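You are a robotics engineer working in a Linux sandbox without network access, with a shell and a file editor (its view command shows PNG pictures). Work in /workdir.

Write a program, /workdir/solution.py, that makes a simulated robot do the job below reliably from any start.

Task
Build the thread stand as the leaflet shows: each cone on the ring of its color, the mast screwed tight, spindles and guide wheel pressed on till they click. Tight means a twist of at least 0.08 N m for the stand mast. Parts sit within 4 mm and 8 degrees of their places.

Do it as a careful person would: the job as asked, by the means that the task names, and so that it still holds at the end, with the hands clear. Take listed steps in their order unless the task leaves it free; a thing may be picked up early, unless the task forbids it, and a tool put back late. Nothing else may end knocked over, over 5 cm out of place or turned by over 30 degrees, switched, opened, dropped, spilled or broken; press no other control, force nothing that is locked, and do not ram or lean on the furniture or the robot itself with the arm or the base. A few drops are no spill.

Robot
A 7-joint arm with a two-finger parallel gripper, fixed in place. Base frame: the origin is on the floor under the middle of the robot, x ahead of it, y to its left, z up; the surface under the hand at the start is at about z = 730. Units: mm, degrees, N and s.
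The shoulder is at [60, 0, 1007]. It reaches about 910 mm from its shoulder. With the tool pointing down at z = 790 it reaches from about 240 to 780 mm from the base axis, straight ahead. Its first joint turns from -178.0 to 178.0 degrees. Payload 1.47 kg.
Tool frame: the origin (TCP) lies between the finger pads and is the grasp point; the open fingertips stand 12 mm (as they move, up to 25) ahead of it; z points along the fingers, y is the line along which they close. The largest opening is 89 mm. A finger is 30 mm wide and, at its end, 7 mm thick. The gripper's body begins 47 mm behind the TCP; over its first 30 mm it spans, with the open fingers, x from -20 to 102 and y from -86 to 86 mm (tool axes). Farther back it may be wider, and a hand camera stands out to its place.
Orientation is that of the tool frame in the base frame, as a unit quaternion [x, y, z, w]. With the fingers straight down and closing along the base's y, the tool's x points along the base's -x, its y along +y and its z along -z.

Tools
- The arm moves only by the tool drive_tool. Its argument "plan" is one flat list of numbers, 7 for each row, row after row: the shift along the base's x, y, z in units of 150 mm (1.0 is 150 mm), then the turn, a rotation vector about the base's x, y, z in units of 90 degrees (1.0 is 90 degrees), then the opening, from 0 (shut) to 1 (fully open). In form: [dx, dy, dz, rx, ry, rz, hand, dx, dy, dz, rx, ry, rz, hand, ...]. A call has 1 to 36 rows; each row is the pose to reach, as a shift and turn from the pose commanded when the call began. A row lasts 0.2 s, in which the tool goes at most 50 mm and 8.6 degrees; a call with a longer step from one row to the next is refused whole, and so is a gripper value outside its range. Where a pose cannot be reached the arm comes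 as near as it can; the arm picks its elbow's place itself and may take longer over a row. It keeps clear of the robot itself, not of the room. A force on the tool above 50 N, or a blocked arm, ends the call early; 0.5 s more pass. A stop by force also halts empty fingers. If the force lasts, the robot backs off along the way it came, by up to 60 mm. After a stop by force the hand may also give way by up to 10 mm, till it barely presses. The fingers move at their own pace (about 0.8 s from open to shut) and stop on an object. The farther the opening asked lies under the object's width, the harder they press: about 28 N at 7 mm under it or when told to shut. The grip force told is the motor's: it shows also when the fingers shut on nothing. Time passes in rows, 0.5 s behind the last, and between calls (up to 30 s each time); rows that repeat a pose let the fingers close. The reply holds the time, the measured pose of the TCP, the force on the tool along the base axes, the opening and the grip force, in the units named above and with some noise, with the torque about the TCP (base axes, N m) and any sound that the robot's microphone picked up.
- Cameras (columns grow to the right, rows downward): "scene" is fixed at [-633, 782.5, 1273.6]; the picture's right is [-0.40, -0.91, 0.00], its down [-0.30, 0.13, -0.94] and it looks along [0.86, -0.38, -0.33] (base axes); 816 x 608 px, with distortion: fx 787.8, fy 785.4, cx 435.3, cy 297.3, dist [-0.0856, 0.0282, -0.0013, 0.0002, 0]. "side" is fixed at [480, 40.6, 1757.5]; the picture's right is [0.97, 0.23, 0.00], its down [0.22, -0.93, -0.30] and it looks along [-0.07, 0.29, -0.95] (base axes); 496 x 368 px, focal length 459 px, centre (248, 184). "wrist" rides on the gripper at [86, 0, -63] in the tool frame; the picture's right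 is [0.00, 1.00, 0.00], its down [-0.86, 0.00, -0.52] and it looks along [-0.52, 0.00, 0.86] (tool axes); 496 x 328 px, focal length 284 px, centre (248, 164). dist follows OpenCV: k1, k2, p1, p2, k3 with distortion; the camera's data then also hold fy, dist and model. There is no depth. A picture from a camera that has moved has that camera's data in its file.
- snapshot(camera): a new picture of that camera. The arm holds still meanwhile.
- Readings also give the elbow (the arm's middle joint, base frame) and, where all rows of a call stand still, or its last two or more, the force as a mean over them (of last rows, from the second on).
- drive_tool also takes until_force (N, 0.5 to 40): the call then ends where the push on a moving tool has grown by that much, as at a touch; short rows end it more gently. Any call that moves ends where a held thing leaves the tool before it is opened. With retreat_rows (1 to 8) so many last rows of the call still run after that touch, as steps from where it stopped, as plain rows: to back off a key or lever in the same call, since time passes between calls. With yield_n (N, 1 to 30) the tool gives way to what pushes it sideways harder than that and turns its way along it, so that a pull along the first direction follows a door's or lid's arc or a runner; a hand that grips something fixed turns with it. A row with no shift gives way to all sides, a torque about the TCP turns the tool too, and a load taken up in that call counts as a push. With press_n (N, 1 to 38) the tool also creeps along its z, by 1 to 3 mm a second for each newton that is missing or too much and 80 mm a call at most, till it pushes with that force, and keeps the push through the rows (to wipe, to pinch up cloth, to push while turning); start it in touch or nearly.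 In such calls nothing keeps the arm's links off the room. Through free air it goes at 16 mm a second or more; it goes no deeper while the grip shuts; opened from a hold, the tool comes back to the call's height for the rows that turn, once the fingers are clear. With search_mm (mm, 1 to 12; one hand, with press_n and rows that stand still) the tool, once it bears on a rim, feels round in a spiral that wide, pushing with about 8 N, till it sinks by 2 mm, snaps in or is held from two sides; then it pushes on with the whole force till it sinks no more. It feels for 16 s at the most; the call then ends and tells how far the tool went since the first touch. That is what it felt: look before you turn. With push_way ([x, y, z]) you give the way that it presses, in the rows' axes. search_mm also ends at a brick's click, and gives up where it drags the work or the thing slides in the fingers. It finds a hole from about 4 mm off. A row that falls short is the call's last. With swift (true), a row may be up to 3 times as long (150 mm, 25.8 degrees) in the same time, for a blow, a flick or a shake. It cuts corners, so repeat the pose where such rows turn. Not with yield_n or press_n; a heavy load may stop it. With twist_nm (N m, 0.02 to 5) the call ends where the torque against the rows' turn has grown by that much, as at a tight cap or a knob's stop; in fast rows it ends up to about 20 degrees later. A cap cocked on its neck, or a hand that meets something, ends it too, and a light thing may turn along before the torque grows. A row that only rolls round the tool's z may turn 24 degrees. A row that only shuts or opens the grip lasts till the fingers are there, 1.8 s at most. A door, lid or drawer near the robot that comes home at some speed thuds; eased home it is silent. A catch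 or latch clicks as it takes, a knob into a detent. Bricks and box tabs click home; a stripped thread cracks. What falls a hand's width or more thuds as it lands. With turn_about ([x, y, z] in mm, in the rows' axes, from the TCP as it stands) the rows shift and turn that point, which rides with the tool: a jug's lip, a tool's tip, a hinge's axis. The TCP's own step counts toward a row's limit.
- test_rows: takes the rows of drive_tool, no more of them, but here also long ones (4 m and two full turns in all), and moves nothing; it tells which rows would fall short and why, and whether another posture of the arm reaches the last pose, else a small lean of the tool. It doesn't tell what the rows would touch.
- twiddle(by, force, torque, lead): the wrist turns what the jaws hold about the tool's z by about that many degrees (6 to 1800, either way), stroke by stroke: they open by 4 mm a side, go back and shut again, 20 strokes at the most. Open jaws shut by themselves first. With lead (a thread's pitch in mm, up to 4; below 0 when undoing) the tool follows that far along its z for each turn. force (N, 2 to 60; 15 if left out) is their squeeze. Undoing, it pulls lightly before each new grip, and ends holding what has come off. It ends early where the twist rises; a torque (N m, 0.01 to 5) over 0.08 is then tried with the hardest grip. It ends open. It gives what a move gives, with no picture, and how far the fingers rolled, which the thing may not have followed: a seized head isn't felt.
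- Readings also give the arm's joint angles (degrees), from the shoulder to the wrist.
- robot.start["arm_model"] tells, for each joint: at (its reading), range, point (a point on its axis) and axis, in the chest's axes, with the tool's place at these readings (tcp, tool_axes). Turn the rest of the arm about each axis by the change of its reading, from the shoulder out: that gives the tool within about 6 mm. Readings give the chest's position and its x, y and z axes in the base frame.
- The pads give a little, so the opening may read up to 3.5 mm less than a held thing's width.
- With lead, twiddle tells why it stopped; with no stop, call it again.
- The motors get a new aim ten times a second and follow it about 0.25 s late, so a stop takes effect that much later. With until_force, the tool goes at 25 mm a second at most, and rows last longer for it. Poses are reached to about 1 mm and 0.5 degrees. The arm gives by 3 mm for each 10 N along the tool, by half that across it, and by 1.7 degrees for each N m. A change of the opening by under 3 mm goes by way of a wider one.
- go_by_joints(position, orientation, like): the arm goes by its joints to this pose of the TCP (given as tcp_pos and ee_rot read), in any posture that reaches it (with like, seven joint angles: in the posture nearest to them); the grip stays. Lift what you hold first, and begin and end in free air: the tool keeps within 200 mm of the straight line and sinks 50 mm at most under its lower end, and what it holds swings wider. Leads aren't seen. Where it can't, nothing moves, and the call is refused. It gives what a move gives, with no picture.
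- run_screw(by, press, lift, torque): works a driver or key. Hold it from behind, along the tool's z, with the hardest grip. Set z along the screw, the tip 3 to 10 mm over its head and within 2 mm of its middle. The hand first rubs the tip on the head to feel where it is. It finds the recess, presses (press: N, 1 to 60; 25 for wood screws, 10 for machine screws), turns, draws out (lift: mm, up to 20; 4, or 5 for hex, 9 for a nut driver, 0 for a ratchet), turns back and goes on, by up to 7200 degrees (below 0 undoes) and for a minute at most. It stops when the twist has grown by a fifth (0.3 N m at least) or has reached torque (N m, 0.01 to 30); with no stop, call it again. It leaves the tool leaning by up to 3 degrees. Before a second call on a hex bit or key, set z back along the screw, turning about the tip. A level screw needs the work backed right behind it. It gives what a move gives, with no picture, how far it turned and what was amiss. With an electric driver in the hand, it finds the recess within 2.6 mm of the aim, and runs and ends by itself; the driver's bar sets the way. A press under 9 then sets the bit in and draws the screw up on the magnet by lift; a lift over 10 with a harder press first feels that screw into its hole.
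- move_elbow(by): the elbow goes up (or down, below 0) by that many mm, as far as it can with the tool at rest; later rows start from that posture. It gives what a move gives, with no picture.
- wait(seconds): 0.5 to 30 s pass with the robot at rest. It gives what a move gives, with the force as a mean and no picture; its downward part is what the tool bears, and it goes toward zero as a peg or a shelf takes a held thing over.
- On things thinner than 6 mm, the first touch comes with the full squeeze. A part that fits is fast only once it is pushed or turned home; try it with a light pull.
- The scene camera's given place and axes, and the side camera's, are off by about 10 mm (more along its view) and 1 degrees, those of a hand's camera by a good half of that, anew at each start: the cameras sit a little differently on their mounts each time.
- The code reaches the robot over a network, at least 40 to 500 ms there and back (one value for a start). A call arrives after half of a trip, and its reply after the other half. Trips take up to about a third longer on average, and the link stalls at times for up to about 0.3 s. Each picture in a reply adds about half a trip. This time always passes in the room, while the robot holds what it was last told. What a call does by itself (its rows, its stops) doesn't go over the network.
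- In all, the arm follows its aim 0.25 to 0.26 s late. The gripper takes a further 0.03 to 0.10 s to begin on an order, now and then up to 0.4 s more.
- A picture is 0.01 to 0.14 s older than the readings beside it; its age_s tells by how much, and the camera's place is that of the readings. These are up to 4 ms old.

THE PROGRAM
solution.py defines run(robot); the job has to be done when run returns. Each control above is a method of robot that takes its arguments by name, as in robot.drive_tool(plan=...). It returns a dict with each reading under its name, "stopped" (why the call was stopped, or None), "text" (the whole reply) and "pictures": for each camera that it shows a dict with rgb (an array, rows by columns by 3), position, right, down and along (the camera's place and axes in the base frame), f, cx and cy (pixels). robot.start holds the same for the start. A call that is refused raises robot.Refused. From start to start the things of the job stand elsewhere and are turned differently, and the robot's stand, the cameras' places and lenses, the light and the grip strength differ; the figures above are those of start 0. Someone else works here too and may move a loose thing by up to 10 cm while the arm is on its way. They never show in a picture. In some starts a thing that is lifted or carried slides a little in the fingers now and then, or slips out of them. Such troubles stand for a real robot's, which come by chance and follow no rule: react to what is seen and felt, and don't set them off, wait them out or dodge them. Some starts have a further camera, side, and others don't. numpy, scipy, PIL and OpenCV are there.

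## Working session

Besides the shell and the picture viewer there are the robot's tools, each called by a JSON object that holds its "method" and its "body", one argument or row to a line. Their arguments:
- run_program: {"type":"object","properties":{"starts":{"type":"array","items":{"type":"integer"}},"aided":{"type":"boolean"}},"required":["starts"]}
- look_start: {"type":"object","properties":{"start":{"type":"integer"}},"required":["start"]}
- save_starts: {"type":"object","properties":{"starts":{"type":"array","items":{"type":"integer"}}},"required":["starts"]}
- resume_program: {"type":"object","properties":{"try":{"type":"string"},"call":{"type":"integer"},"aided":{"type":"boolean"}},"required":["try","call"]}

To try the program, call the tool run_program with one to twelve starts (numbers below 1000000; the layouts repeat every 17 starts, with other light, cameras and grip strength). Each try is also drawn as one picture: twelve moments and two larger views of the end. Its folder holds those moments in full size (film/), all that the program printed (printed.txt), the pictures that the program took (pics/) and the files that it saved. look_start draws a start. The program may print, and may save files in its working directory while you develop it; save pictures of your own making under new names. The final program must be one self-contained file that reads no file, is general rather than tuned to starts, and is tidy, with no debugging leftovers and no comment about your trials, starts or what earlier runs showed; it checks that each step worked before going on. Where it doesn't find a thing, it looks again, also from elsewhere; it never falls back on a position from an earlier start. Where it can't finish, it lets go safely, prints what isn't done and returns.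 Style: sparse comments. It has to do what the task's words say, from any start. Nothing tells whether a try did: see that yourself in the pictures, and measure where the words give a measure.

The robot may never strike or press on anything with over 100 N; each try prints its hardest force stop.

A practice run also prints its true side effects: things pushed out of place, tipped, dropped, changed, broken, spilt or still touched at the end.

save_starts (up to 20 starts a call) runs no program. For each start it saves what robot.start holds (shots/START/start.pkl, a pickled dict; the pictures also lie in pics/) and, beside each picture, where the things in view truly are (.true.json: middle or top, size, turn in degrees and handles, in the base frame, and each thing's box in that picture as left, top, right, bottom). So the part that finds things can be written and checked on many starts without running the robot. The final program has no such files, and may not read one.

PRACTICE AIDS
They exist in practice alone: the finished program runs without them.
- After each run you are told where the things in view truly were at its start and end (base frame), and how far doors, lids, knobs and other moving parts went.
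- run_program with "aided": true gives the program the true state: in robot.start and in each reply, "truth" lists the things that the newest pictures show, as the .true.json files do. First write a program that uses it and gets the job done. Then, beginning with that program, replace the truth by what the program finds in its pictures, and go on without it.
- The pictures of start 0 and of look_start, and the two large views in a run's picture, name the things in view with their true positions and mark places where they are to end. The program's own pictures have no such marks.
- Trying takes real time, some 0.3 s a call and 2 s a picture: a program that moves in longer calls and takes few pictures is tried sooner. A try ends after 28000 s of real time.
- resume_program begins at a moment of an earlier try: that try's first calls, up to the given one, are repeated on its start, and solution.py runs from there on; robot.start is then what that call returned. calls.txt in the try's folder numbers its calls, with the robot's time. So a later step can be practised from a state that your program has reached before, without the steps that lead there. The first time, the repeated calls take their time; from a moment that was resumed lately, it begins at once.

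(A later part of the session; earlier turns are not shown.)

View /workdir/tmp/m.jpg

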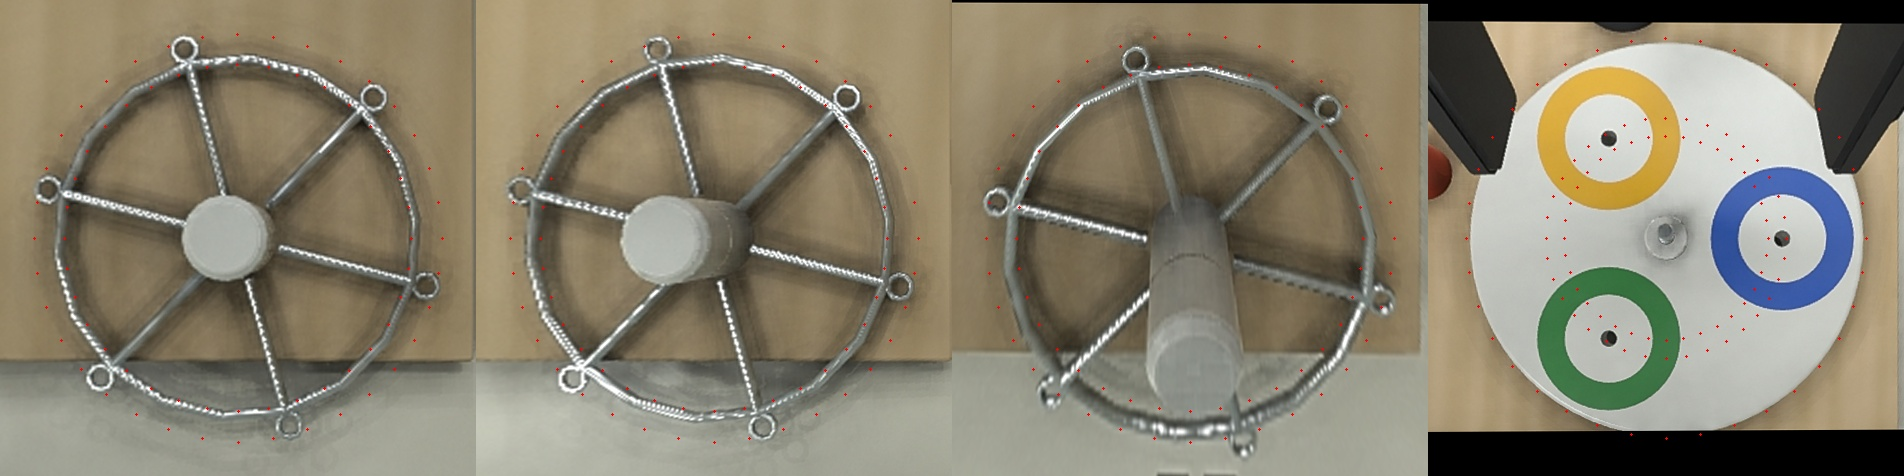

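```bash
cd /workdir && ls -la . src tmp runs && cat src/a_geometry.py
```

```text
.:
total 44
drwxr-xr-x  8 agent agent 4096 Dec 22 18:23 .
drwxr-xr-x 22 root  root  4096 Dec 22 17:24 ..
drwxr-xr-x  2 agent agent 4096 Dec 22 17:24 pics
drwxr-xr-x  9 agent agent 4096 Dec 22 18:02 runs
drwxr-xr-x 19 agent agent 4096 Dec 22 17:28 shots
-rw-r--r--  1 agent agent 6159 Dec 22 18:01 solution.py
drwxr-xr-x  2 agent agent 4096 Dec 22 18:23 src
drwxr-xr-x  3 agent agent 4096 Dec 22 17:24 start0
drwxr-xr-x  2 agent agent 4096 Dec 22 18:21 tmp

runs:
total 36
drwxr-xr-x 9 agent agent 4096 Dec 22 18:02 .
drwxr-xr-x 8 agent agent 4096 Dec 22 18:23 ..
drwxr-xr-x 4 agent agent 4096 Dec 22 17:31 002_start0
drwxr-xr-x 4 agent agent 4096 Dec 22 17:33 003_start1
drwxr-xr-x 4 agent agent 4096 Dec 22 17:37 004_start1
drwxr-xr-x 4 agent agent 4096 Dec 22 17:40 005_start1
drwxr-xr-x 4 agent agent 4096 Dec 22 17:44 006_start1
drwxr-xr-x 4 agent agent 4096 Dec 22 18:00 007_start1
drwxr-xr-x 4 agent agent 4096 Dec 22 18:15 008_start1

src:
total 20
drwxr-xr-x 2 agent agent 4096 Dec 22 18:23 .
drwxr-xr-x 8 agent agent 4096 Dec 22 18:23 ..
-rw-r--r-- 1 agent agent 9376 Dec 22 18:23 a_geometry.py

tmp:
total 2720
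drwxr-xr-x 2 agent agent   4096 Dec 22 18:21 .
drwxr-xr-x 8 agent agent   4096 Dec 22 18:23 ..
-rw-r--r-- 1 agent agent 488794 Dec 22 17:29 all_scene0.jpg
-rw-r--r-- 1 agent agent 429694 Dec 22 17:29 all_scene1.jpg
-rw-r--r-- 1 agent agent 427639 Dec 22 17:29 all_side0.jpg
-rw-r--r-- 1 agent agent 384056 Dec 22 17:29 all_side1.jpg
-rw-r--r-- 1 agent agent 330285 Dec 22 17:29 all_wrist0.jpg
-rw-r--r-- 1 agent agent 280095 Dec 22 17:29 all_wrist1.jpg
-rw-r--r-- 1 agent agent   2597 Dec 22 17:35 cal0.py
-rw-r--r-- 1 agent agent   2877 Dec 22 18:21 cal1.py
-rw-r--r-- 1 agent agent   2090 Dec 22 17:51 crop.py
-rw-r--r-- 1 agent agent    598 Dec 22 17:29 geo.py
-rw-r--r-- 1 agent agent 220958 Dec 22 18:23 m.jpg
-rw-r--r-- 1 agent agent 169582 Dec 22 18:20 m2.jpg
-rw-r--r-- 1 agent agent    691 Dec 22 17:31 mont.py
-rw-r--r-- 1 agent agent   1144 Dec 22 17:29 truth.py
-rw-r--r-- 1 agent agent    264 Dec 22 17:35 x003.npy
-rw-r--r-- 1 agent agent   3715 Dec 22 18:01 xlib.py
"""Builds the thread stand: spindles, pads, holders, cones, retainers, mast, guide wheel.

The hand camera is calibrated on the base's rings. Parts are found by fitting their outlines to
several pictures, gripped where the hand is clear of everything else, stood upright if need be,
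measured again in the hand, and checked on the stand before the next one is fetched.
Units are mm, degrees and N, in the robot's base frame.
"""
import itertools

import cv2
import numpy as np
from scipy.optimize import least_squares
from scipy.spatial.transform import Rotation

X, Y, Z = np.eye(3)


def unit(v):
    return v / np.maximum(np.linalg.norm(v, axis=-1, keepdims=True), 1e-9)


def norm(v):
    return float(np.linalg.norm(v))


def turn(vector):
    return Rotation.from_rotvec(vector, degrees=True).as_matrix()


def turn_between(first, second):
    return Rotation.from_matrix(second @ first.T).as_rotvec(degrees=True)


def angle(a, b):
    return float(np.degrees(np.arccos(np.clip(unit(a) @ unit(b), -1, 1))))


def heading(degrees):
    a = np.radians(degrees)
    return np.stack([np.cos(a), np.sin(a), np.zeros_like(a)], axis=-1)


def frame(z, x=X):
    """Axes with the given z, and with x as near to the given x as can be."""
    z = unit(np.asarray(z, float))
    if norm(np.cross(z, x)) < 1e-6:
        x = Y if abs(z[1]) < 0.9 else Z
    x = unit(x - (x @ z) * z)
    return np.column_stack([x, np.cross(z, x), z])


def circle(z, radius, count, phase=0.0):
    """Points on a circle round the z axis, and their tangents."""
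    a = phase + np.arange(count) * 360 / count
    return heading(a) * radius + Z * z, heading(a + 90)


def segment(start, end, spacing):
    """Points along a line, and their tangents."""
    start, end = np.asarray(start, float), np.asarray(end, float)
    count = max(1, round(norm(end - start) / spacing))
    share = (np.arange(count)[:, None] + 0.5) / count
    return start + share * (end - start), np.tile(unit(end - start), (count, 1))


class Pose:
    def __init__(self, p=(0, 0, 0), R=None):
        self.p = np.array(p, float)
        self.R = np.eye(3) if R is None else np.array(R, float)

    def __matmul__(self, other):
        return Pose(self.at(other.p), self.R @ other.R)

    @property
    def axis(self):
        return self.R[:, 2]

    @property
    def tilt(self):
        return angle(self.axis, Z)

    def inverse(self):
        return Pose(-self.p @ self.R, self.R.T)

    def at(self, points):
        return np.asarray(points, float) @ self.R.T + self.p

    def local(self, points):
        return (points - self.p) @ self.R

    def shifted(self, shift):
        return Pose(self.p + shift, self.R)

    def turned(self, vector, about):
        R = turn(vector)
        return Pose(about + R @ (self.p - about), R @ self.R)


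class Shape:
    """A solid of revolution, given as (height, radius) corners above the middle of its foot."""

    wires = None

    def __init__(self, name, colour, outer, rims, bore=None, painted=None, grip=None):
        self.name, self.colour, self.rims, self.grip = name, colour, rims, grip
        self.outer = np.array(outer, float)
        self.outer[:, 0] += np.arange(len(outer)) * 1e-4
        self.bore = np.array(bore or [(0, -9), (1, -9)], float)
        self.height, self.radius = self.outer.max(axis=0)
        self.painted = painted or (0, self.height)
        self.middle = Z * self.height / 2
        self.size = float(np.hypot(self.height / 2, self.radius))
        self.balls = self._fill()
        self._outlines = {}

    def radius_at(self, z):
        return np.interp(z, *self.outer.T)

    def depth(self, points):
        """How far points lie inside the material; below 0 outside."""
        r, z = np.hypot(points[..., 0], points[..., 1]), points[..., 2]
        wall = np.minimum(self.radius_at(z) - r, r - np.interp(z, *self.bore.T))
        return np.minimum(wall, np.minimum(z, self.height - z))

    def distance(self, points):
        """About how far points are from the part, its bore taken as filled."""
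        r, z = np.hypot(points[..., 0], points[..., 1]), points[..., 2]
        beyond = np.maximum(-z, z - self.height)
        aside = r - self.radius_at(z)
        return np.where((beyond > 0) & (aside > 0), np.hypot(beyond, aside), np.maximum(beyond, aside))

    def _fill(self):
        """Balls (x, y, z, radius) that stand in for the part where clearance is judged."""
        balls = []
        for z in np.linspace(2, self.height - 2, max(2, round(self.height / 4.5))):
            r = self.radius_at(z)
            if r < 7.5:
                balls.append([[0, 0, z, r]])
                continue
            end = min(z, self.height - z) < 2.5
            for ring in np.arange(r - 2, 4, -6) if end else [r - 2]:
                points = circle(z, ring, int(ring * 1.2) + 3, phase=z * 40)[0]
                balls.append(np.c_[points, np.full(len(points), 2.0)])
        return np.vstack(balls)

    def outline(self, pose, eye):
        """Edge points seen from the eye, their tangents, and the side that the paint lies on."""
        sight = eye - pose.at(self.middle)
        key = (round(angle(sight, pose.axis) / 3), round(np.log(norm(sight)) * 6))
        if key not in self._outlines:
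            slant = np.radians(key[0] * 3)
            eye = self.middle + np.exp(key[1] / 6) * np.array([np.sin(slant), 0, np.cos(slant)])
            self._outlines[key] = self._outline(eye)
        points, tangents, sides = self._outlines[key]
        R = frame(pose.axis, sight)
        return points @ R.T + pose.p, tangents @ R.T, sides

    def _outline(self, eye):
        pieces = [circle(z, r, int(np.clip(r * 2.2, 20, 44))) for z, r in self.rims]
        for (z0, r0), (z1, r1) in zip(self.outer, self.outer[1:]):
            cosine = (r0 + (r1 - r0) / (z1 - z0) * (eye[2] - z0)) / max(eye[0], 1e-6)
            if z1 - z0 > 3 and abs(cosine) < 1:
                for way in heading(np.degrees(np.arccos(cosine)) * np.array([-1, 1])):
                    pieces.append(segment(way * r0 + Z * z0, way * r1 + Z * z1, max(3, self.height / 30)))
        points, tangents = (np.vstack(part) for part in zip(*pieces))
        rays = unit(eye - points)
        steps = np.arange(0.8, 2 * self.size, 0.8)
        seen = self.depth(points[:, None] + rays[:, None] * steps[:, None]).max(axis=1) < 0.2
        points, tangents, rays = points[seen], tangents[seen], rays[seen]
        across = unit(np.cross(tangents, rays))
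        steps = np.arange(2 * self.size, -2 * self.size, -0.8)
        sides = np.zeros(len(points))
        for side in (-1, 1):
            probes = (points + side * across)[:, None] + rays[:, None] * steps[:, None]
            inside = self.depth(probes) > 0
            z = probes[np.arange(len(points)), inside.argmax(axis=1), 2]
            sides += side * (inside.any(axis=1) & (z >= self.painted[0]) & (z <= self.painted[1]))
        return points, tangents, sides


class Wheel(Shape):
    """A hub with six spokes along its x axis and every 60 degrees, a wire rim and eyelets."""

    RIM, EYELETS, WIRE = 51.0, 56.5, 1.5

    def __init__(self):
        super().__init__("guide wheel", None, [(0, 11), (23.5, 11), (25, 9.5)], [(23.5, 11), (25, 9.5)],
                         grip=(7, 23.5))
        pieces = [circle(self.WIRE, self.RIM, 72, phase=2.5)]
        for way in heading(np.arange(6) * 60):
            pieces.append(segment(way * 17 + Z * self.WIRE, way * 47 + Z * self.WIRE, 3.5))
        self.wires = tuple(np.vstack(part) for part in zip(*pieces))
        points = np.vstack([self.wires[0], circle(self.WIRE, self.EYELETS + 3, 6)[0]])
        self.balls = np.vstack([self.balls, np.c_[points, np.full(len(points), self.WIRE)]])


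def cone_shape(colour):
    outer = [(0, 27), (4, 27), (4, 24), (13, 27.6), (71, 19.3), (75, 17), (75, 11.7), (85, 11.5)]
    rims = [(0, 17.5), (0, 27), (5, 24.5), (13, 27.6), (71, 19.3), (75, 11.7), (85, 11.5), (85, 8.5)]
    return Shape(colour + " cone", colour, outer, rims, bore=[(0, 17.5), (85, 8.5)], painted=(4.5, 75.1),
                 grip=(14, 70))


SPINDLE = Shape("spindle", "dark", [(0, 3), (1, 3.6), (13, 3.6), (13, 7), (15, 7), (16, 5), (131, 5), (133, 3.4)],
                [(0, 3), (14, 7), (131, 5)], grip=(45, 131))
PAD = Shape("felt pad", "dark", [(0, 27), (10, 27)], [(0, 27), (10, 27), (0, 7.5), (10, 7.5)],
            bore=[(0, 7.5), (10, 7.5)], grip=(0, 10))
HOLDER = Shape("cone holder", "red", [(0, 14.8), (40, 11)], [(0, 14.8), (40, 11), (0, 5.5), (40, 5.5)],
               bore=[(0, 5.5), (40, 5.5)], grip=(0, 40))
RETAINER = Shape("retainer", None, [(0, 13.5), (8, 13.5), (14, 9)],
                 [(0, 13.5), (8, 13.5), (14, 9), (0, 5.5), (14, 5.5)], bore=[(0, 5.5), (14, 5.5)], grip=(0, 8))
MAST = Shape("mast", "dark", [(0, 9.5), (14, 9.5), (14, 5.2), (149, 5.2), (149, 12.3), (177, 12.3), (177, 4),
                              (190.5, 4)], [(0, 9.5), (14, 9.5), (149, 12.3), (177, 12.3), (190, 3.8)],
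             painted=(149, 177.1), grip=(149, 177))
WHEEL = Wheel()
COLOURS = ("blue", "gold", "green")
CONES = {colour: cone_shape(colour) for colour in COLOURS}

# The base's frame lies in the middle of its top, with x toward the blue ring.
BASE_RADIUS, BASE_HEIGHT, BOARD_HEIGHT = 102.0, 20.0, 11.0
RING_RADII = (22.2, 35.7)
STATIONS = {colour: 58 * heading(120 * i) for i, colour in enumerate(COLOURS)}
```

```bash
cd /workdir && cat tmp/xlib.py tmp/truth.py tmp/geo.py tmp/cal1.py tmp/crop.py tmp/mont.py; cat solution.py | head -150
```

```text
import numpy as np, cv2, pickle, time
from scipy.spatial.transform import Rotation as Rot
np.set_printoptions(precision=2,suppress=True,linewidth=200)
def down(yaw,pitch=0):
    return Rot.from_euler('z',yaw,degrees=True)*Rot.from_euler('y',-pitch,degrees=True)*Rot.from_quat([0,1,0,0])
class X:
    def __init__(s,robot):
        s.b=robot;s.r=robot.start;s.h=1.0;s.log=[];s.shots=[]
    def pose(s): return np.array(s.r['tcp_pos'],float),Rot.from_quat(s.r['ee_rot'])
    def rep(s,tag,r=None):
        if r is not None: s.r=r
        r=s.r
        extra=[l for l in r['text'].split('\n') if l.split(':')[0] not in('clock','tcp_pos','ee_rot','contact_force','torque','finger_gap','grasp_force','joint angles','elbow','mean force','stops so far','chest position','chest axes',"joints allow a turn about the tool's z of")]
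        s.log.append({k:v for k,v in r.items() if k not in('truth','pictures')})
        print(tag,r['clock'],r['tcp_pos'],'F',r['contact_force'],'T',r['torque'],'gap',r['finger_gap'],r['grasp_force'],(r['stopped'] or '')[:90],[e for e in extra if not e.startswith('stopped')] or '')
    def go(s,p,R=None,h=None,v=40,hold=1,quiet=False,**kw):
        p0,R0=s.pose();R=R0 if R is None else R
        if h is not None: s.h=h
        d=np.array(p)-p0; rv=(R*R0.inv()).as_rotvec(degrees=True)
        n=int(max(np.linalg.norm(d)/v,np.linalg.norm(rv)/8))+1
        rows=[]
        for i in range(1,n+1): rows+=list(d*i/n/150)+list(rv*i/n/90)+[s.h]
        rows+=rows[-7:]*hold
        s.r=s.b.drive_tool(plan=[float(x) for x in rows],**kw)
        p1,R1=s.pose()
        if not quiet: s.rep('go err %s %s'%(p1-p,(R1*R.inv()).as_rotvec(degrees=True)))
    def rel(s,d,**kw): s.go(s.pose()[0]+d,**kw)
    def exact(s,p,R,n=2):
        s.go(p,R,quiet=True)
        for i in range(n): s.go(p,R,quiet=i<n-1)
    def grip(s,mm):
        s.h=float(np.clip(mm/89.1,0,1));s.rep('grip',s.b.drive_tool(plan=[0,0,0,0,0,0,s.h]*2))
    def snap(s,cam='wrist'):
        r=s.b.snapshot(camera=cam);s.shots.append((cam,r['pictures'][cam],{k:v for k,v in s.r.items() if k not in('truth','pictures')},r.get('truth')));return r
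    def look(s,target,dist,R):
        a=R.apply([-0.5163,0,0.8565])
        s.go(np.array(target)-a*dist-R.apply([86,0,-63]),R,quiet=True);s.snap()
    def save(s): pickle.dump((s.log,s.shots),open('dump.pkl','wb'))
class Y(X):
    def sync(s,p,R): s.cp=np.array(p,float);s.cR=R
    def go(s,p,R=None,h=None,v=40,hold=1,quiet=True,**kw):
        if not hasattr(s,'cp'): s.sync(*s.pose())
        p0,R0=s.cp,s.cR;R=R0 if R is None else R
        if h is not None: s.h=h
        d=np.array(p)-p0; rv=(R*R0.inv()).as_rotvec(degrees=True)
        n=int(max(np.linalg.norm(d)/v,np.linalg.norm(rv)/8))+1
        rows=[]
        for i in range(1,n+1): rows+=list(d*i/n/150)+list(rv*i/n/90)+[s.h]
        rows+=rows[-7:]*hold
        s.r=s.b.drive_tool(plan=[float(x) for x in rows],**kw)
        s.sync(p,R)
        if s.r['stopped'] or kw or not quiet: s.rep('go')
        if s.r['stopped'] or kw: s.sync(*s.pose())
    def align(s,p,R,tol=.45):
        p=np.array(p,float);s.go(p,R);E=[]
        for i in range(12):
            e=s.pose()[0]-p;E.append(s.pose()[0]-s.cp)
            if np.linalg.norm(e[:2])<tol:break
            s.go(p-np.sum(E,0)/(len(E)+1)+[0,0,.05*(-1)**i],R,hold=0)
        print('align',i,e)
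    def press(s,n,rows=10,**kw):
        s.rep('press %s %s'%(n,kw),s.b.drive_tool(plan=[0,0,0,0,0,0,s.h]*rows,press_n=n,**kw));s.sync(*s.pose())
    def tr(s,name,near):
        T=s.snap()['truth'];t=min((t for t in T if t['name']==name),key=lambda t:np.linalg.norm(np.array(t['centre'][:2])-near[:2]))
        print('   TRUTH',t['name'],t['centre'],t['tilt'],t['foot_top_z'])
import json,pickle,numpy as np
def truth(s):
    out={}
    for cam in ('scene','side','wrist'):
        try: d=json.load(open(f'/workdir/shots/{s}/pics/000_{cam}.true.json'))
        except FileNotFoundError: continue
        for t in d['things']:
            out[(t['name'],tuple(t['centre']))]=t
    return sorted(out.values(),key=lambda t:t['name'])
if __name__=='__main__':
  for s in range(17):
    d=pickle.load(open(f'/workdir/shots/{s}/start.pkl','rb'))
    T=truth(s)
    print('---',s,d['tcp_pos'],d['ee_rot'],d['joint angles'],d['chest position'],len(T))
    for t in T:
        if t['tilt']>2 or t['name'] not in('felt pad','cone holder','cone retainer','cone spindle','blue thread cone','green thread cone','gold thread cone'):
            print('  ',t['name'],t['centre'],t['size'],t['yaw'],t['tilt'],t.get('foot_top_z'),{k:v for k,v in t.items() if k not in('name','centre','size','yaw','tilt','foot_top_z','box')},'r=%d'%np.hypot(*t['centre'][:2]))
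    print('   rmin,rmax',[ (t['name'],int(np.hypot(*t['centre'][:2]))) for t in (min(T,key=lambda t:np.hypot(*t['centre'][:2])),max(T,key=lambda t:np.hypot(*t['centre'][:2])))])
import numpy as np,cv2,json,pickle
def ray(c,u,v):
    K=np.array([[c['f'],0,c['cx']],[0,c.get('fy',c['f']),c['cy']],[0,0,1]])
    p=cv2.undistortPoints(np.array([[[u,v]]],float),K,np.array(c.get('dist',[0]*5),float))[0,0]
    return np.array(c['right'])*p[0]+np.array(c['down'])*p[1]+np.array(c['along'])
def onz(c,u,v,z):
    r=ray(c,u,v);o=np.array(c['position']);return o+r*(z-o[2])/r[2]
def tri(obs):
    A=np.zeros((3,3));b=np.zeros(3)
    for c,u,v in obs:
        r=ray(c,u,v);r/=np.linalg.norm(r);M=np.eye(3)-np.outer(r,r);A+=M;b+=M@np.array(c['position'])
    return np.linalg.solve(A,b)
import sys;sys.path.insert(0,'/workdir/tmp')
import pickle,numpy as np
from scipy.spatial.transform import Rotation as Rot
from scipy.optimize import least_squares
from scipy.ndimage import map_coordinates, gaussian_filter1d as g1
np.set_printoptions(precision=2,suppress=True,linewidth=160)
V=[]
for run,idx in (('004',(0,10,11)),('006',(0,1,2,3,5,6,8,9,11,12,17)),('008',(0,2,4,8,10,13,15))):
    log,sh=pickle.load(open(f'/workdir/runs/{run}_start1/dump.pkl','rb'));sh=[s for s in sh if s[0]=='wrist']
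    for i in idx:
        c=dict(sh[i][1]);c['tcp']=np.array(sh[i][2]['tcp_pos']);c['R']=Rot.from_matrix(np.array([c['right'],c['down'],c['along']]).T).as_matrix();c['rgb']=c['rgb'].astype(np.float32)
        c['Rt']=Rot.from_quat(sh[i][2]['ee_rot']).as_matrix();V.append(c)
M=np.mean([c['Rt'].T@c['R'] for c in V],0);M=Rot.from_matrix(M).as_matrix();print(M)
a=np.linspace(0,2*np.pi,60,endpoint=False)
def pts(x):
    P=[];T=[]
    for k in range(3):
        an=np.radians(x[9]+120*k); cc=x[6:9]+x[10]*np.array([np.cos(an),np.sin(an),0])
        for r in x[11:13]:
            P.append(cc+r*np.c_[np.cos(a),np.sin(a),0*a]);T.append(np.c_[np.cos(a),np.sin(a),0*a])
    return np.vstack(P),np.vstack(T)
for mode in ('cam','tcp','mid'):
  def proj(c,x,P):
    o2=c['tcp']+c['R']@M.T@[86,0,-63]
    o={'cam':c['position'],'tcp':o2,'mid':(o2+c['position'])/2}[mode]+c['R']@x[:3];R=c['R']@Rot.from_rotvec(x[3:6],degrees=True).as_matrix()
    q=(P-o)@R; return q[:,:2]/q[:,2:]*c['f']+[c['cx']-.5,c['cy']-.5]
  x=np.load('/workdir/tmp/x003.npy')[:13]
  for it,rg in enumerate((4,3,3)):
    obs=[];P,N=pts(x);sg=np.tile(np.repeat([1,-1],60),3)
    for c in V:
        g=c['rgb'];sat=g.max(2)-g.min(2)
        p=proj(c,x,P);T=np.c_[-N[:,1],N[:,0],N[:,2]];t=proj(c,x,P+T*.1)-p;n=np.c_[t[:,1],-t[:,0]];n/=np.linalg.norm(n,axis=1)[:,None]
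        n*=np.sign(((proj(c,x,P+N*.1)-p)*n).sum(1))[:,None]
        s=np.arange(-rg,rg+.01,.25);q=p[:,None]+n[:,None]*s[None,:,None]
        pr=map_coordinates(sat,[q[...,1],q[...,0]],order=1,cval=np.nan)
        d=g1(pr,3,axis=1,order=1)*sg[:,None]
        ok=np.isfinite(d).all(1);d[~ok]=0;i=d.argmax(1);ok&=(d.max(1)>4)&(i>0)&(i<len(s)-1)
        i=np.clip(i,1,len(s)-2);r_=np.arange(len(i));A,B,C=d[r_,i-1],d[r_,i],d[r_,i+1];off=s[i]+.25*.5*(A-C)/(A-2*B+C-1e-9)
        obs.append((ok,p+n*off[:,None],n))
    def res(z):
        P,_=pts(z)
        return np.concatenate([((proj(c,z,P)-e)*n).sum(1)[ok] for c,(ok,e,n) in zip(V,obs)]+[z[:3]/20,z[3:6]/2])
    so=least_squares(res,x,loss='soft_l1',f_scale=.4);x=so.x
  print(mode,x,np.median(abs(so.fun)))
  P,_=pts(x)
  print(np.array([np.linalg.lstsq(n[ok],((proj(c,x,P)-e)*n).sum(1)[ok],rcond=None)[0] for c,(ok,e,n) in zip(V,obs) if ok.sum()>60]).T)
print(np.array([c['position']-(c['tcp']+c['R']@M.T@[86,0,-63]) for c in V]).T)
print(np.array([c['tcp'] for c in V]).T.round().astype(int))
import sys;sys.path.insert(0,'/workdir/tmp')
from geo import *
from scipy.spatial.transform import Rotation as Rot
import glob
x=np.load('/workdir/tmp/x003.npy')
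def load(f):
    c=json.load(open(f[:-4]+'.json')); c['rgb']=cv2.imread(f)
    R=Rot.from_matrix(np.array([c['right'],c['down'],c['along']]).T).as_matrix()
    c['o']=np.array(c['position'])+R@x[:3]; c['R']=R@Rot.from_rotvec(x[3:6],degrees=True).as_matrix();return c
def proj(c,P):
    q=(P-c['o'])@c['R']; return q[...,:2]/q[...,2:]*c['f']+[c['cx']-.5,c['cy']-.5]
def rect(c,xy,r,z0,z1,k=6):
    # resample the picture on the vertical plane through xy that faces the camera
    d=np.r_[np.array(xy)-c['o'][:2],0];d/=np.linalg.norm(d);s=np.cross(d,[0,0,1])
    a,z=np.meshgrid(np.arange(-r,r,1/k),np.arange(z1,z0,-1/k))
    P=np.r_[xy,0]+a[...,None]*s+z[...,None]*np.array([0,0,1.])
    p=proj(c,P).astype(np.float32);im=cv2.remap(c['rgb'],p[...,0],p[...,1],cv2.INTER_CUBIC)
    for zz in range(int(np.ceil(z0/5)*5),int(z1),5):
        y=int((z1-zz)*k);cv2.line(im,(0,y),(14,y),(0,255,255),1);cv2.putText(im,str(zz),(15,y+4),0,.33,(0,255,255),1)
    for aa in range(-int(r/5)*5,int(r),5):
        u=int((aa+r)*k);cv2.line(im,(u,0),(u,10 if aa else 25),(0,255,255),1)
    return im
if __name__=='__main__':
    A=sorted(glob.glob('/workdir/runs/003_start1/pics/*wrist.png'));B=sorted(glob.glob('/workdir/runs/004_start1/pics/*wrist.png'))
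    g=lambda L,n:load([f for f in L if n in f.split('/')[-1]][0])
    def tr(obs):
        return tri([(dict(position=c['o'],right=c['R'][:,0],down=c['R'][:,1],along=c['R'][:,2],f=c['f'],cx=c['cx']-.5,cy=c['cy']-.5),u,v) for c,u,v in obs])
    w=tr([(g(A,'020'),(1611-1290)/1.3,(637-426)/1.3),(g(A,'023'),328/1.3,(1076-852)/1.3),(g(B,'053'),333/1.3,(653-426)/1.3)]);print(w)
    ims=[rect(g(B,'053'),w[:2],25,715,790),rect(g(B,'058'),[595,-200],22,875,950),rect(g(B,'061'),[595,-200],22,720,795),rect(g(B,'064'),[547,-197],22,720,795),rect(g(B,'067'),[525.07,-49.4],22,730,805),rect(g(B,'064'),[508,-200],15,725,800)]
    cv2.imwrite('/workdir/tmp/m.jpg',np.hstack([i[:450] for i in ims]))
import sys,cv2,numpy as np,os
out,cols,scale=sys.argv[1],int(sys.argv[2]),float(sys.argv[3])
ims=[]
for f in sys.argv[4:]:
    im=cv2.imread(f); im=cv2.resize(im,None,fx=scale,fy=scale,interpolation=cv2.INTER_CUBIC if scale>1 else cv2.INTER_AREA)
    if os.environ.get('ROT'): im=im[::-1,::-1].copy()
    cv2.putText(im,os.path.basename(f)[:-4],(4,14),0,0.5,(0,255,255),1); ims.append(im)
h=max(i.shape[0] for i in ims);w=max(i.shape[1] for i in ims)
ims=[cv2.copyMakeBorder(i,0,h-i.shape[0],0,w-i.shape[1],0) for i in ims]
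while len(ims)%cols: ims.append(ims[0]*0)
cv2.imwrite(out,np.vstack([np.hstack(ims[i:i+cols]) for i in range(0,len(ims),cols)]),[1,90] if out.endswith('jpg') else [])
import numpy as np, cv2, pickle, time
from scipy.spatial.transform import Rotation as Rot
np.set_printoptions(precision=2,suppress=True,linewidth=200)
def down(yaw,pitch=0):
    return Rot.from_euler('z',yaw,degrees=True)*Rot.from_euler('y',-pitch,degrees=True)*Rot.from_quat([0,1,0,0])
class X:
    def __init__(s,robot):
        s.b=robot;s.r=robot.start;s.h=1.0;s.log=[];s.shots=[]
    def pose(s): return np.array(s.r['tcp_pos'],float),Rot.from_quat(s.r['ee_rot'])
    def rep(s,tag,r=None):
        if r is not None: s.r=r
        r=s.r
        extra=[l for l in r['text'].split('\n') if l.split(':')[0] not in('clock','tcp_pos','ee_rot','contact_force','torque','finger_gap','grasp_force','joint angles','elbow','mean force','stops so far','chest position','chest axes',"joints allow a turn about the tool's z of")]
        s.log.append({k:v for k,v in r.items() if k not in('truth','pictures')})
        print(tag,r['clock'],r['tcp_pos'],'F',r['contact_force'],'T',r['torque'],'gap',r['finger_gap'],r['grasp_force'],(r['stopped'] or '')[:90],[e for e in extra if not e.startswith('stopped')] or '')
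    def go(s,p,R=None,h=None,v=40,hold=1,quiet=False,**kw):
        p0,R0=s.pose();R=R0 if R is None else R
        if h is not None: s.h=h
        d=np.array(p)-p0; rv=(R*R0.inv()).as_rotvec(degrees=True)
        n=int(max(np.linalg.norm(d)/v,np.linalg.norm(rv)/8))+1
        rows=[]
        for i in range(1,n+1): rows+=list(d*i/n/150)+list(rv*i/n/90)+[s.h]
        rows+=rows[-7:]*hold
        s.r=s.b.drive_tool(plan=[float(x) for x in rows],**kw)
        p1,R1=s.pose()
        if not quiet: s.rep('go err %s %s'%(p1-p,(R1*R.inv()).as_rotvec(degrees=True)))
    def rel(s,d,**kw): s.go(s.pose()[0]+d,**kw)
    def exact(s,p,R,n=2):
        s.go(p,R,quiet=True)
        for i in range(n): s.go(p,R,quiet=i<n-1)
    def grip(s,mm):
        s.h=float(np.clip(mm/89.1,0,1));s.rep('grip',s.b.drive_tool(plan=[0,0,0,0,0,0,s.h]*2))
    def snap(s,cam='wrist'):
        r=s.b.snapshot(camera=cam);s.shots.append((cam,r['pictures'][cam],{k:v for k,v in s.r.items() if k not in('truth','pictures')},r.get('truth')));return r
    def look(s,target,dist,R):
        a=R.apply([-0.5163,0,0.8565])
        s.go(np.array(target)-a*dist-R.apply([86,0,-63]),R,quiet=True);s.snap()
    def save(s): pickle.dump((s.log,s.shots),open('dump.pkl','wb'))
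class Y(X):
    def sync(s,p,R): s.cp=np.array(p,float);s.cR=R
    def go(s,p,R=None,h=None,v=40,hold=1,quiet=True,**kw):
        if not hasattr(s,'cp'): s.sync(*s.pose())
        p0,R0=s.cp,s.cR;R=R0 if R is None else R
        if h is not None: s.h=h
        d=np.array(p)-p0; rv=(R*R0.inv()).as_rotvec(degrees=True)
        n=int(max(np.linalg.norm(d)/v,np.linalg.norm(rv)/8))+1
        rows=[]
        for i in range(1,n+1): rows+=list(d*i/n/150)+list(rv*i/n/90)+[s.h]
        rows+=rows[-7:]*hold
        s.r=s.b.drive_tool(plan=[float(x) for x in rows],**kw)
        s.sync(p,R)
        if s.r['stopped'] or kw or not quiet: s.rep('go')
        if s.r['stopped'] or kw: s.sync(*s.pose())
    def align(s,p,R,tol=.45):
        p=np.array(p,float);s.go(p,R);E=[]
        for i in range(12):
            e=s.pose()[0]-p;E.append(s.pose()[0]-s.cp)
            if np.linalg.norm(e[:2])<tol:break
            s.go(p-np.sum(E,0)/(len(E)+1)+[0,0,.05*(-1)**i],R,hold=0)
        print('align',i,e)
    def press(s,n,rows=10,**kw):
        s.rep('press %s %s'%(n,kw),s.b.drive_tool(plan=[0,0,0,0,0,0,s.h]*rows,press_n=n,**kw));s.sync(*s.pose())
    def tr(s,name,near):
        T=s.snap()['truth'];t=min((t for t in T if t['name']==name),key=lambda t:np.linalg.norm(np.array(t['centre'][:2])-near[:2]))
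        print('   TRUTH',t['name'],t['centre'],t['tilt'],t['foot_top_z'])
def tip(g): return 12+np.sqrt(55**2-(35.47-(89-g)/2)**2)-42.04
def run(robot):
    x=Y(robot);R=down(90);Q=down(180)
    x.r=robot.go_by_joints(position=[500,-50,1000],orientation=list(R.as_quat()),like=[0,0,0,90,0,90,90]);x.sync([500,-50,1000],R)
    H={'b':np.array([583,-49.7]),'y':np.array([496,.3]),'g':np.array([496,-99.9])}
    def pick(xy,ztip,w,R=R,zup=1010,op=18):
        z=ztip+tip(w)
        x.go([*x.cp[:2],zup]);x.go([*xy,zup],R,h=min(1,(w+op)/89.1));x.go([*xy,z+55]);x.snap();x.go([*xy,z],v=20);x.align([*xy,z],R,.6);x.grip(0);x.snap()
        p=x.pose()[0];x.go([*xy,z+40],v=10);x.go([*xy,zup]);return p[2]
    def free(w,z=1000):
        x.grip(w);x.go(x.pose()[0]*[1,1,0]+[0,0,z])
    for k,sx in (('y',412),('b',460),('g',508)):
        o=pick([sx,-200],843,10,zup=1030)
        x.go([*H[k],1030]);x.align([*H[k],o+20],R);x.press(8,rows=10);x.press(14,rows=3);free(30)
    for k,xy in (('y',[500,97]),('b',[434,266])):
        o=pick(xy,743,54,down(160),op=14)
        x.go([*H[k],1010],Q);x.align([*H[k],o+143],Q,.8);x.snap();x.go([*H[k],840],v=5,until_force=6);x.snap();free(68);x.tr('felt pad',H[k])
    for k,xy in (('y',[470,192]),('b',[389,-9])):
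        o=pick(xy,765,26)
        x.go([*H[k],1010],Q);x.align([*H[k],o+143],Q,.6);x.snap();x.go([*H[k],840],v=5,until_force=6);x.snap();free(45);x.tr('cone holder',H[k])
    for k,xy,nm in (('y',[584,172],'gold'),('b',[384,114],'blue')):
        o=pick(xy,795,44,zup=1000)
        x.go([*H[k],1010],Q);x.align([*H[k],o+143],Q,.8);x.snap();x.go([*H[k],840],v=5,until_force=6);x.snap();free(64);x.tr(nm+' thread cone',H[k])
    for k,xy in (('y',[463,-299]),):
        o=pick(xy,743,27,Q)
        x.go([*H[k],1010],Q);x.align([*H[k],o+143],Q,.5);x.snap();x.press(4,rows=15);x.press(10);x.snap();free(45);x.tr('cone retainer',H[k])
    C=np.array([525,-49.7]);R=down(120)
    o=pick([595,-200],895,25,R,zup=1080)
    x.go([*C,1080]);x.go([*C,1000]);x.align([*C,o+40],R,.5);x.snap();x.press(4);x.snap();x.tr('stand mast',C)
    for i in range(2):
        x.rep('tw',robot.twiddle(by=1440,force=15,torque=0.15,lead=1.25));print(x.r['joint angles']);x.tr('stand mast',C);x.tr('cone spindle',H['b'])
    x.sync(*x.pose());x.h=.5;x.go(x.cp+[0,0,100]);x.go([500,-150,1050],R)
    o=pick([584.4,-371.9],749,22,R,zup=1020);x.snap()
    x.go([*C,1030]);x.align([*C,o+220],R,.5);x.snap();x.press(4);x.press(8);x.press(14);x.snap();free(45,1080);x.snap();x.snap('scene')
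    x.save()
```

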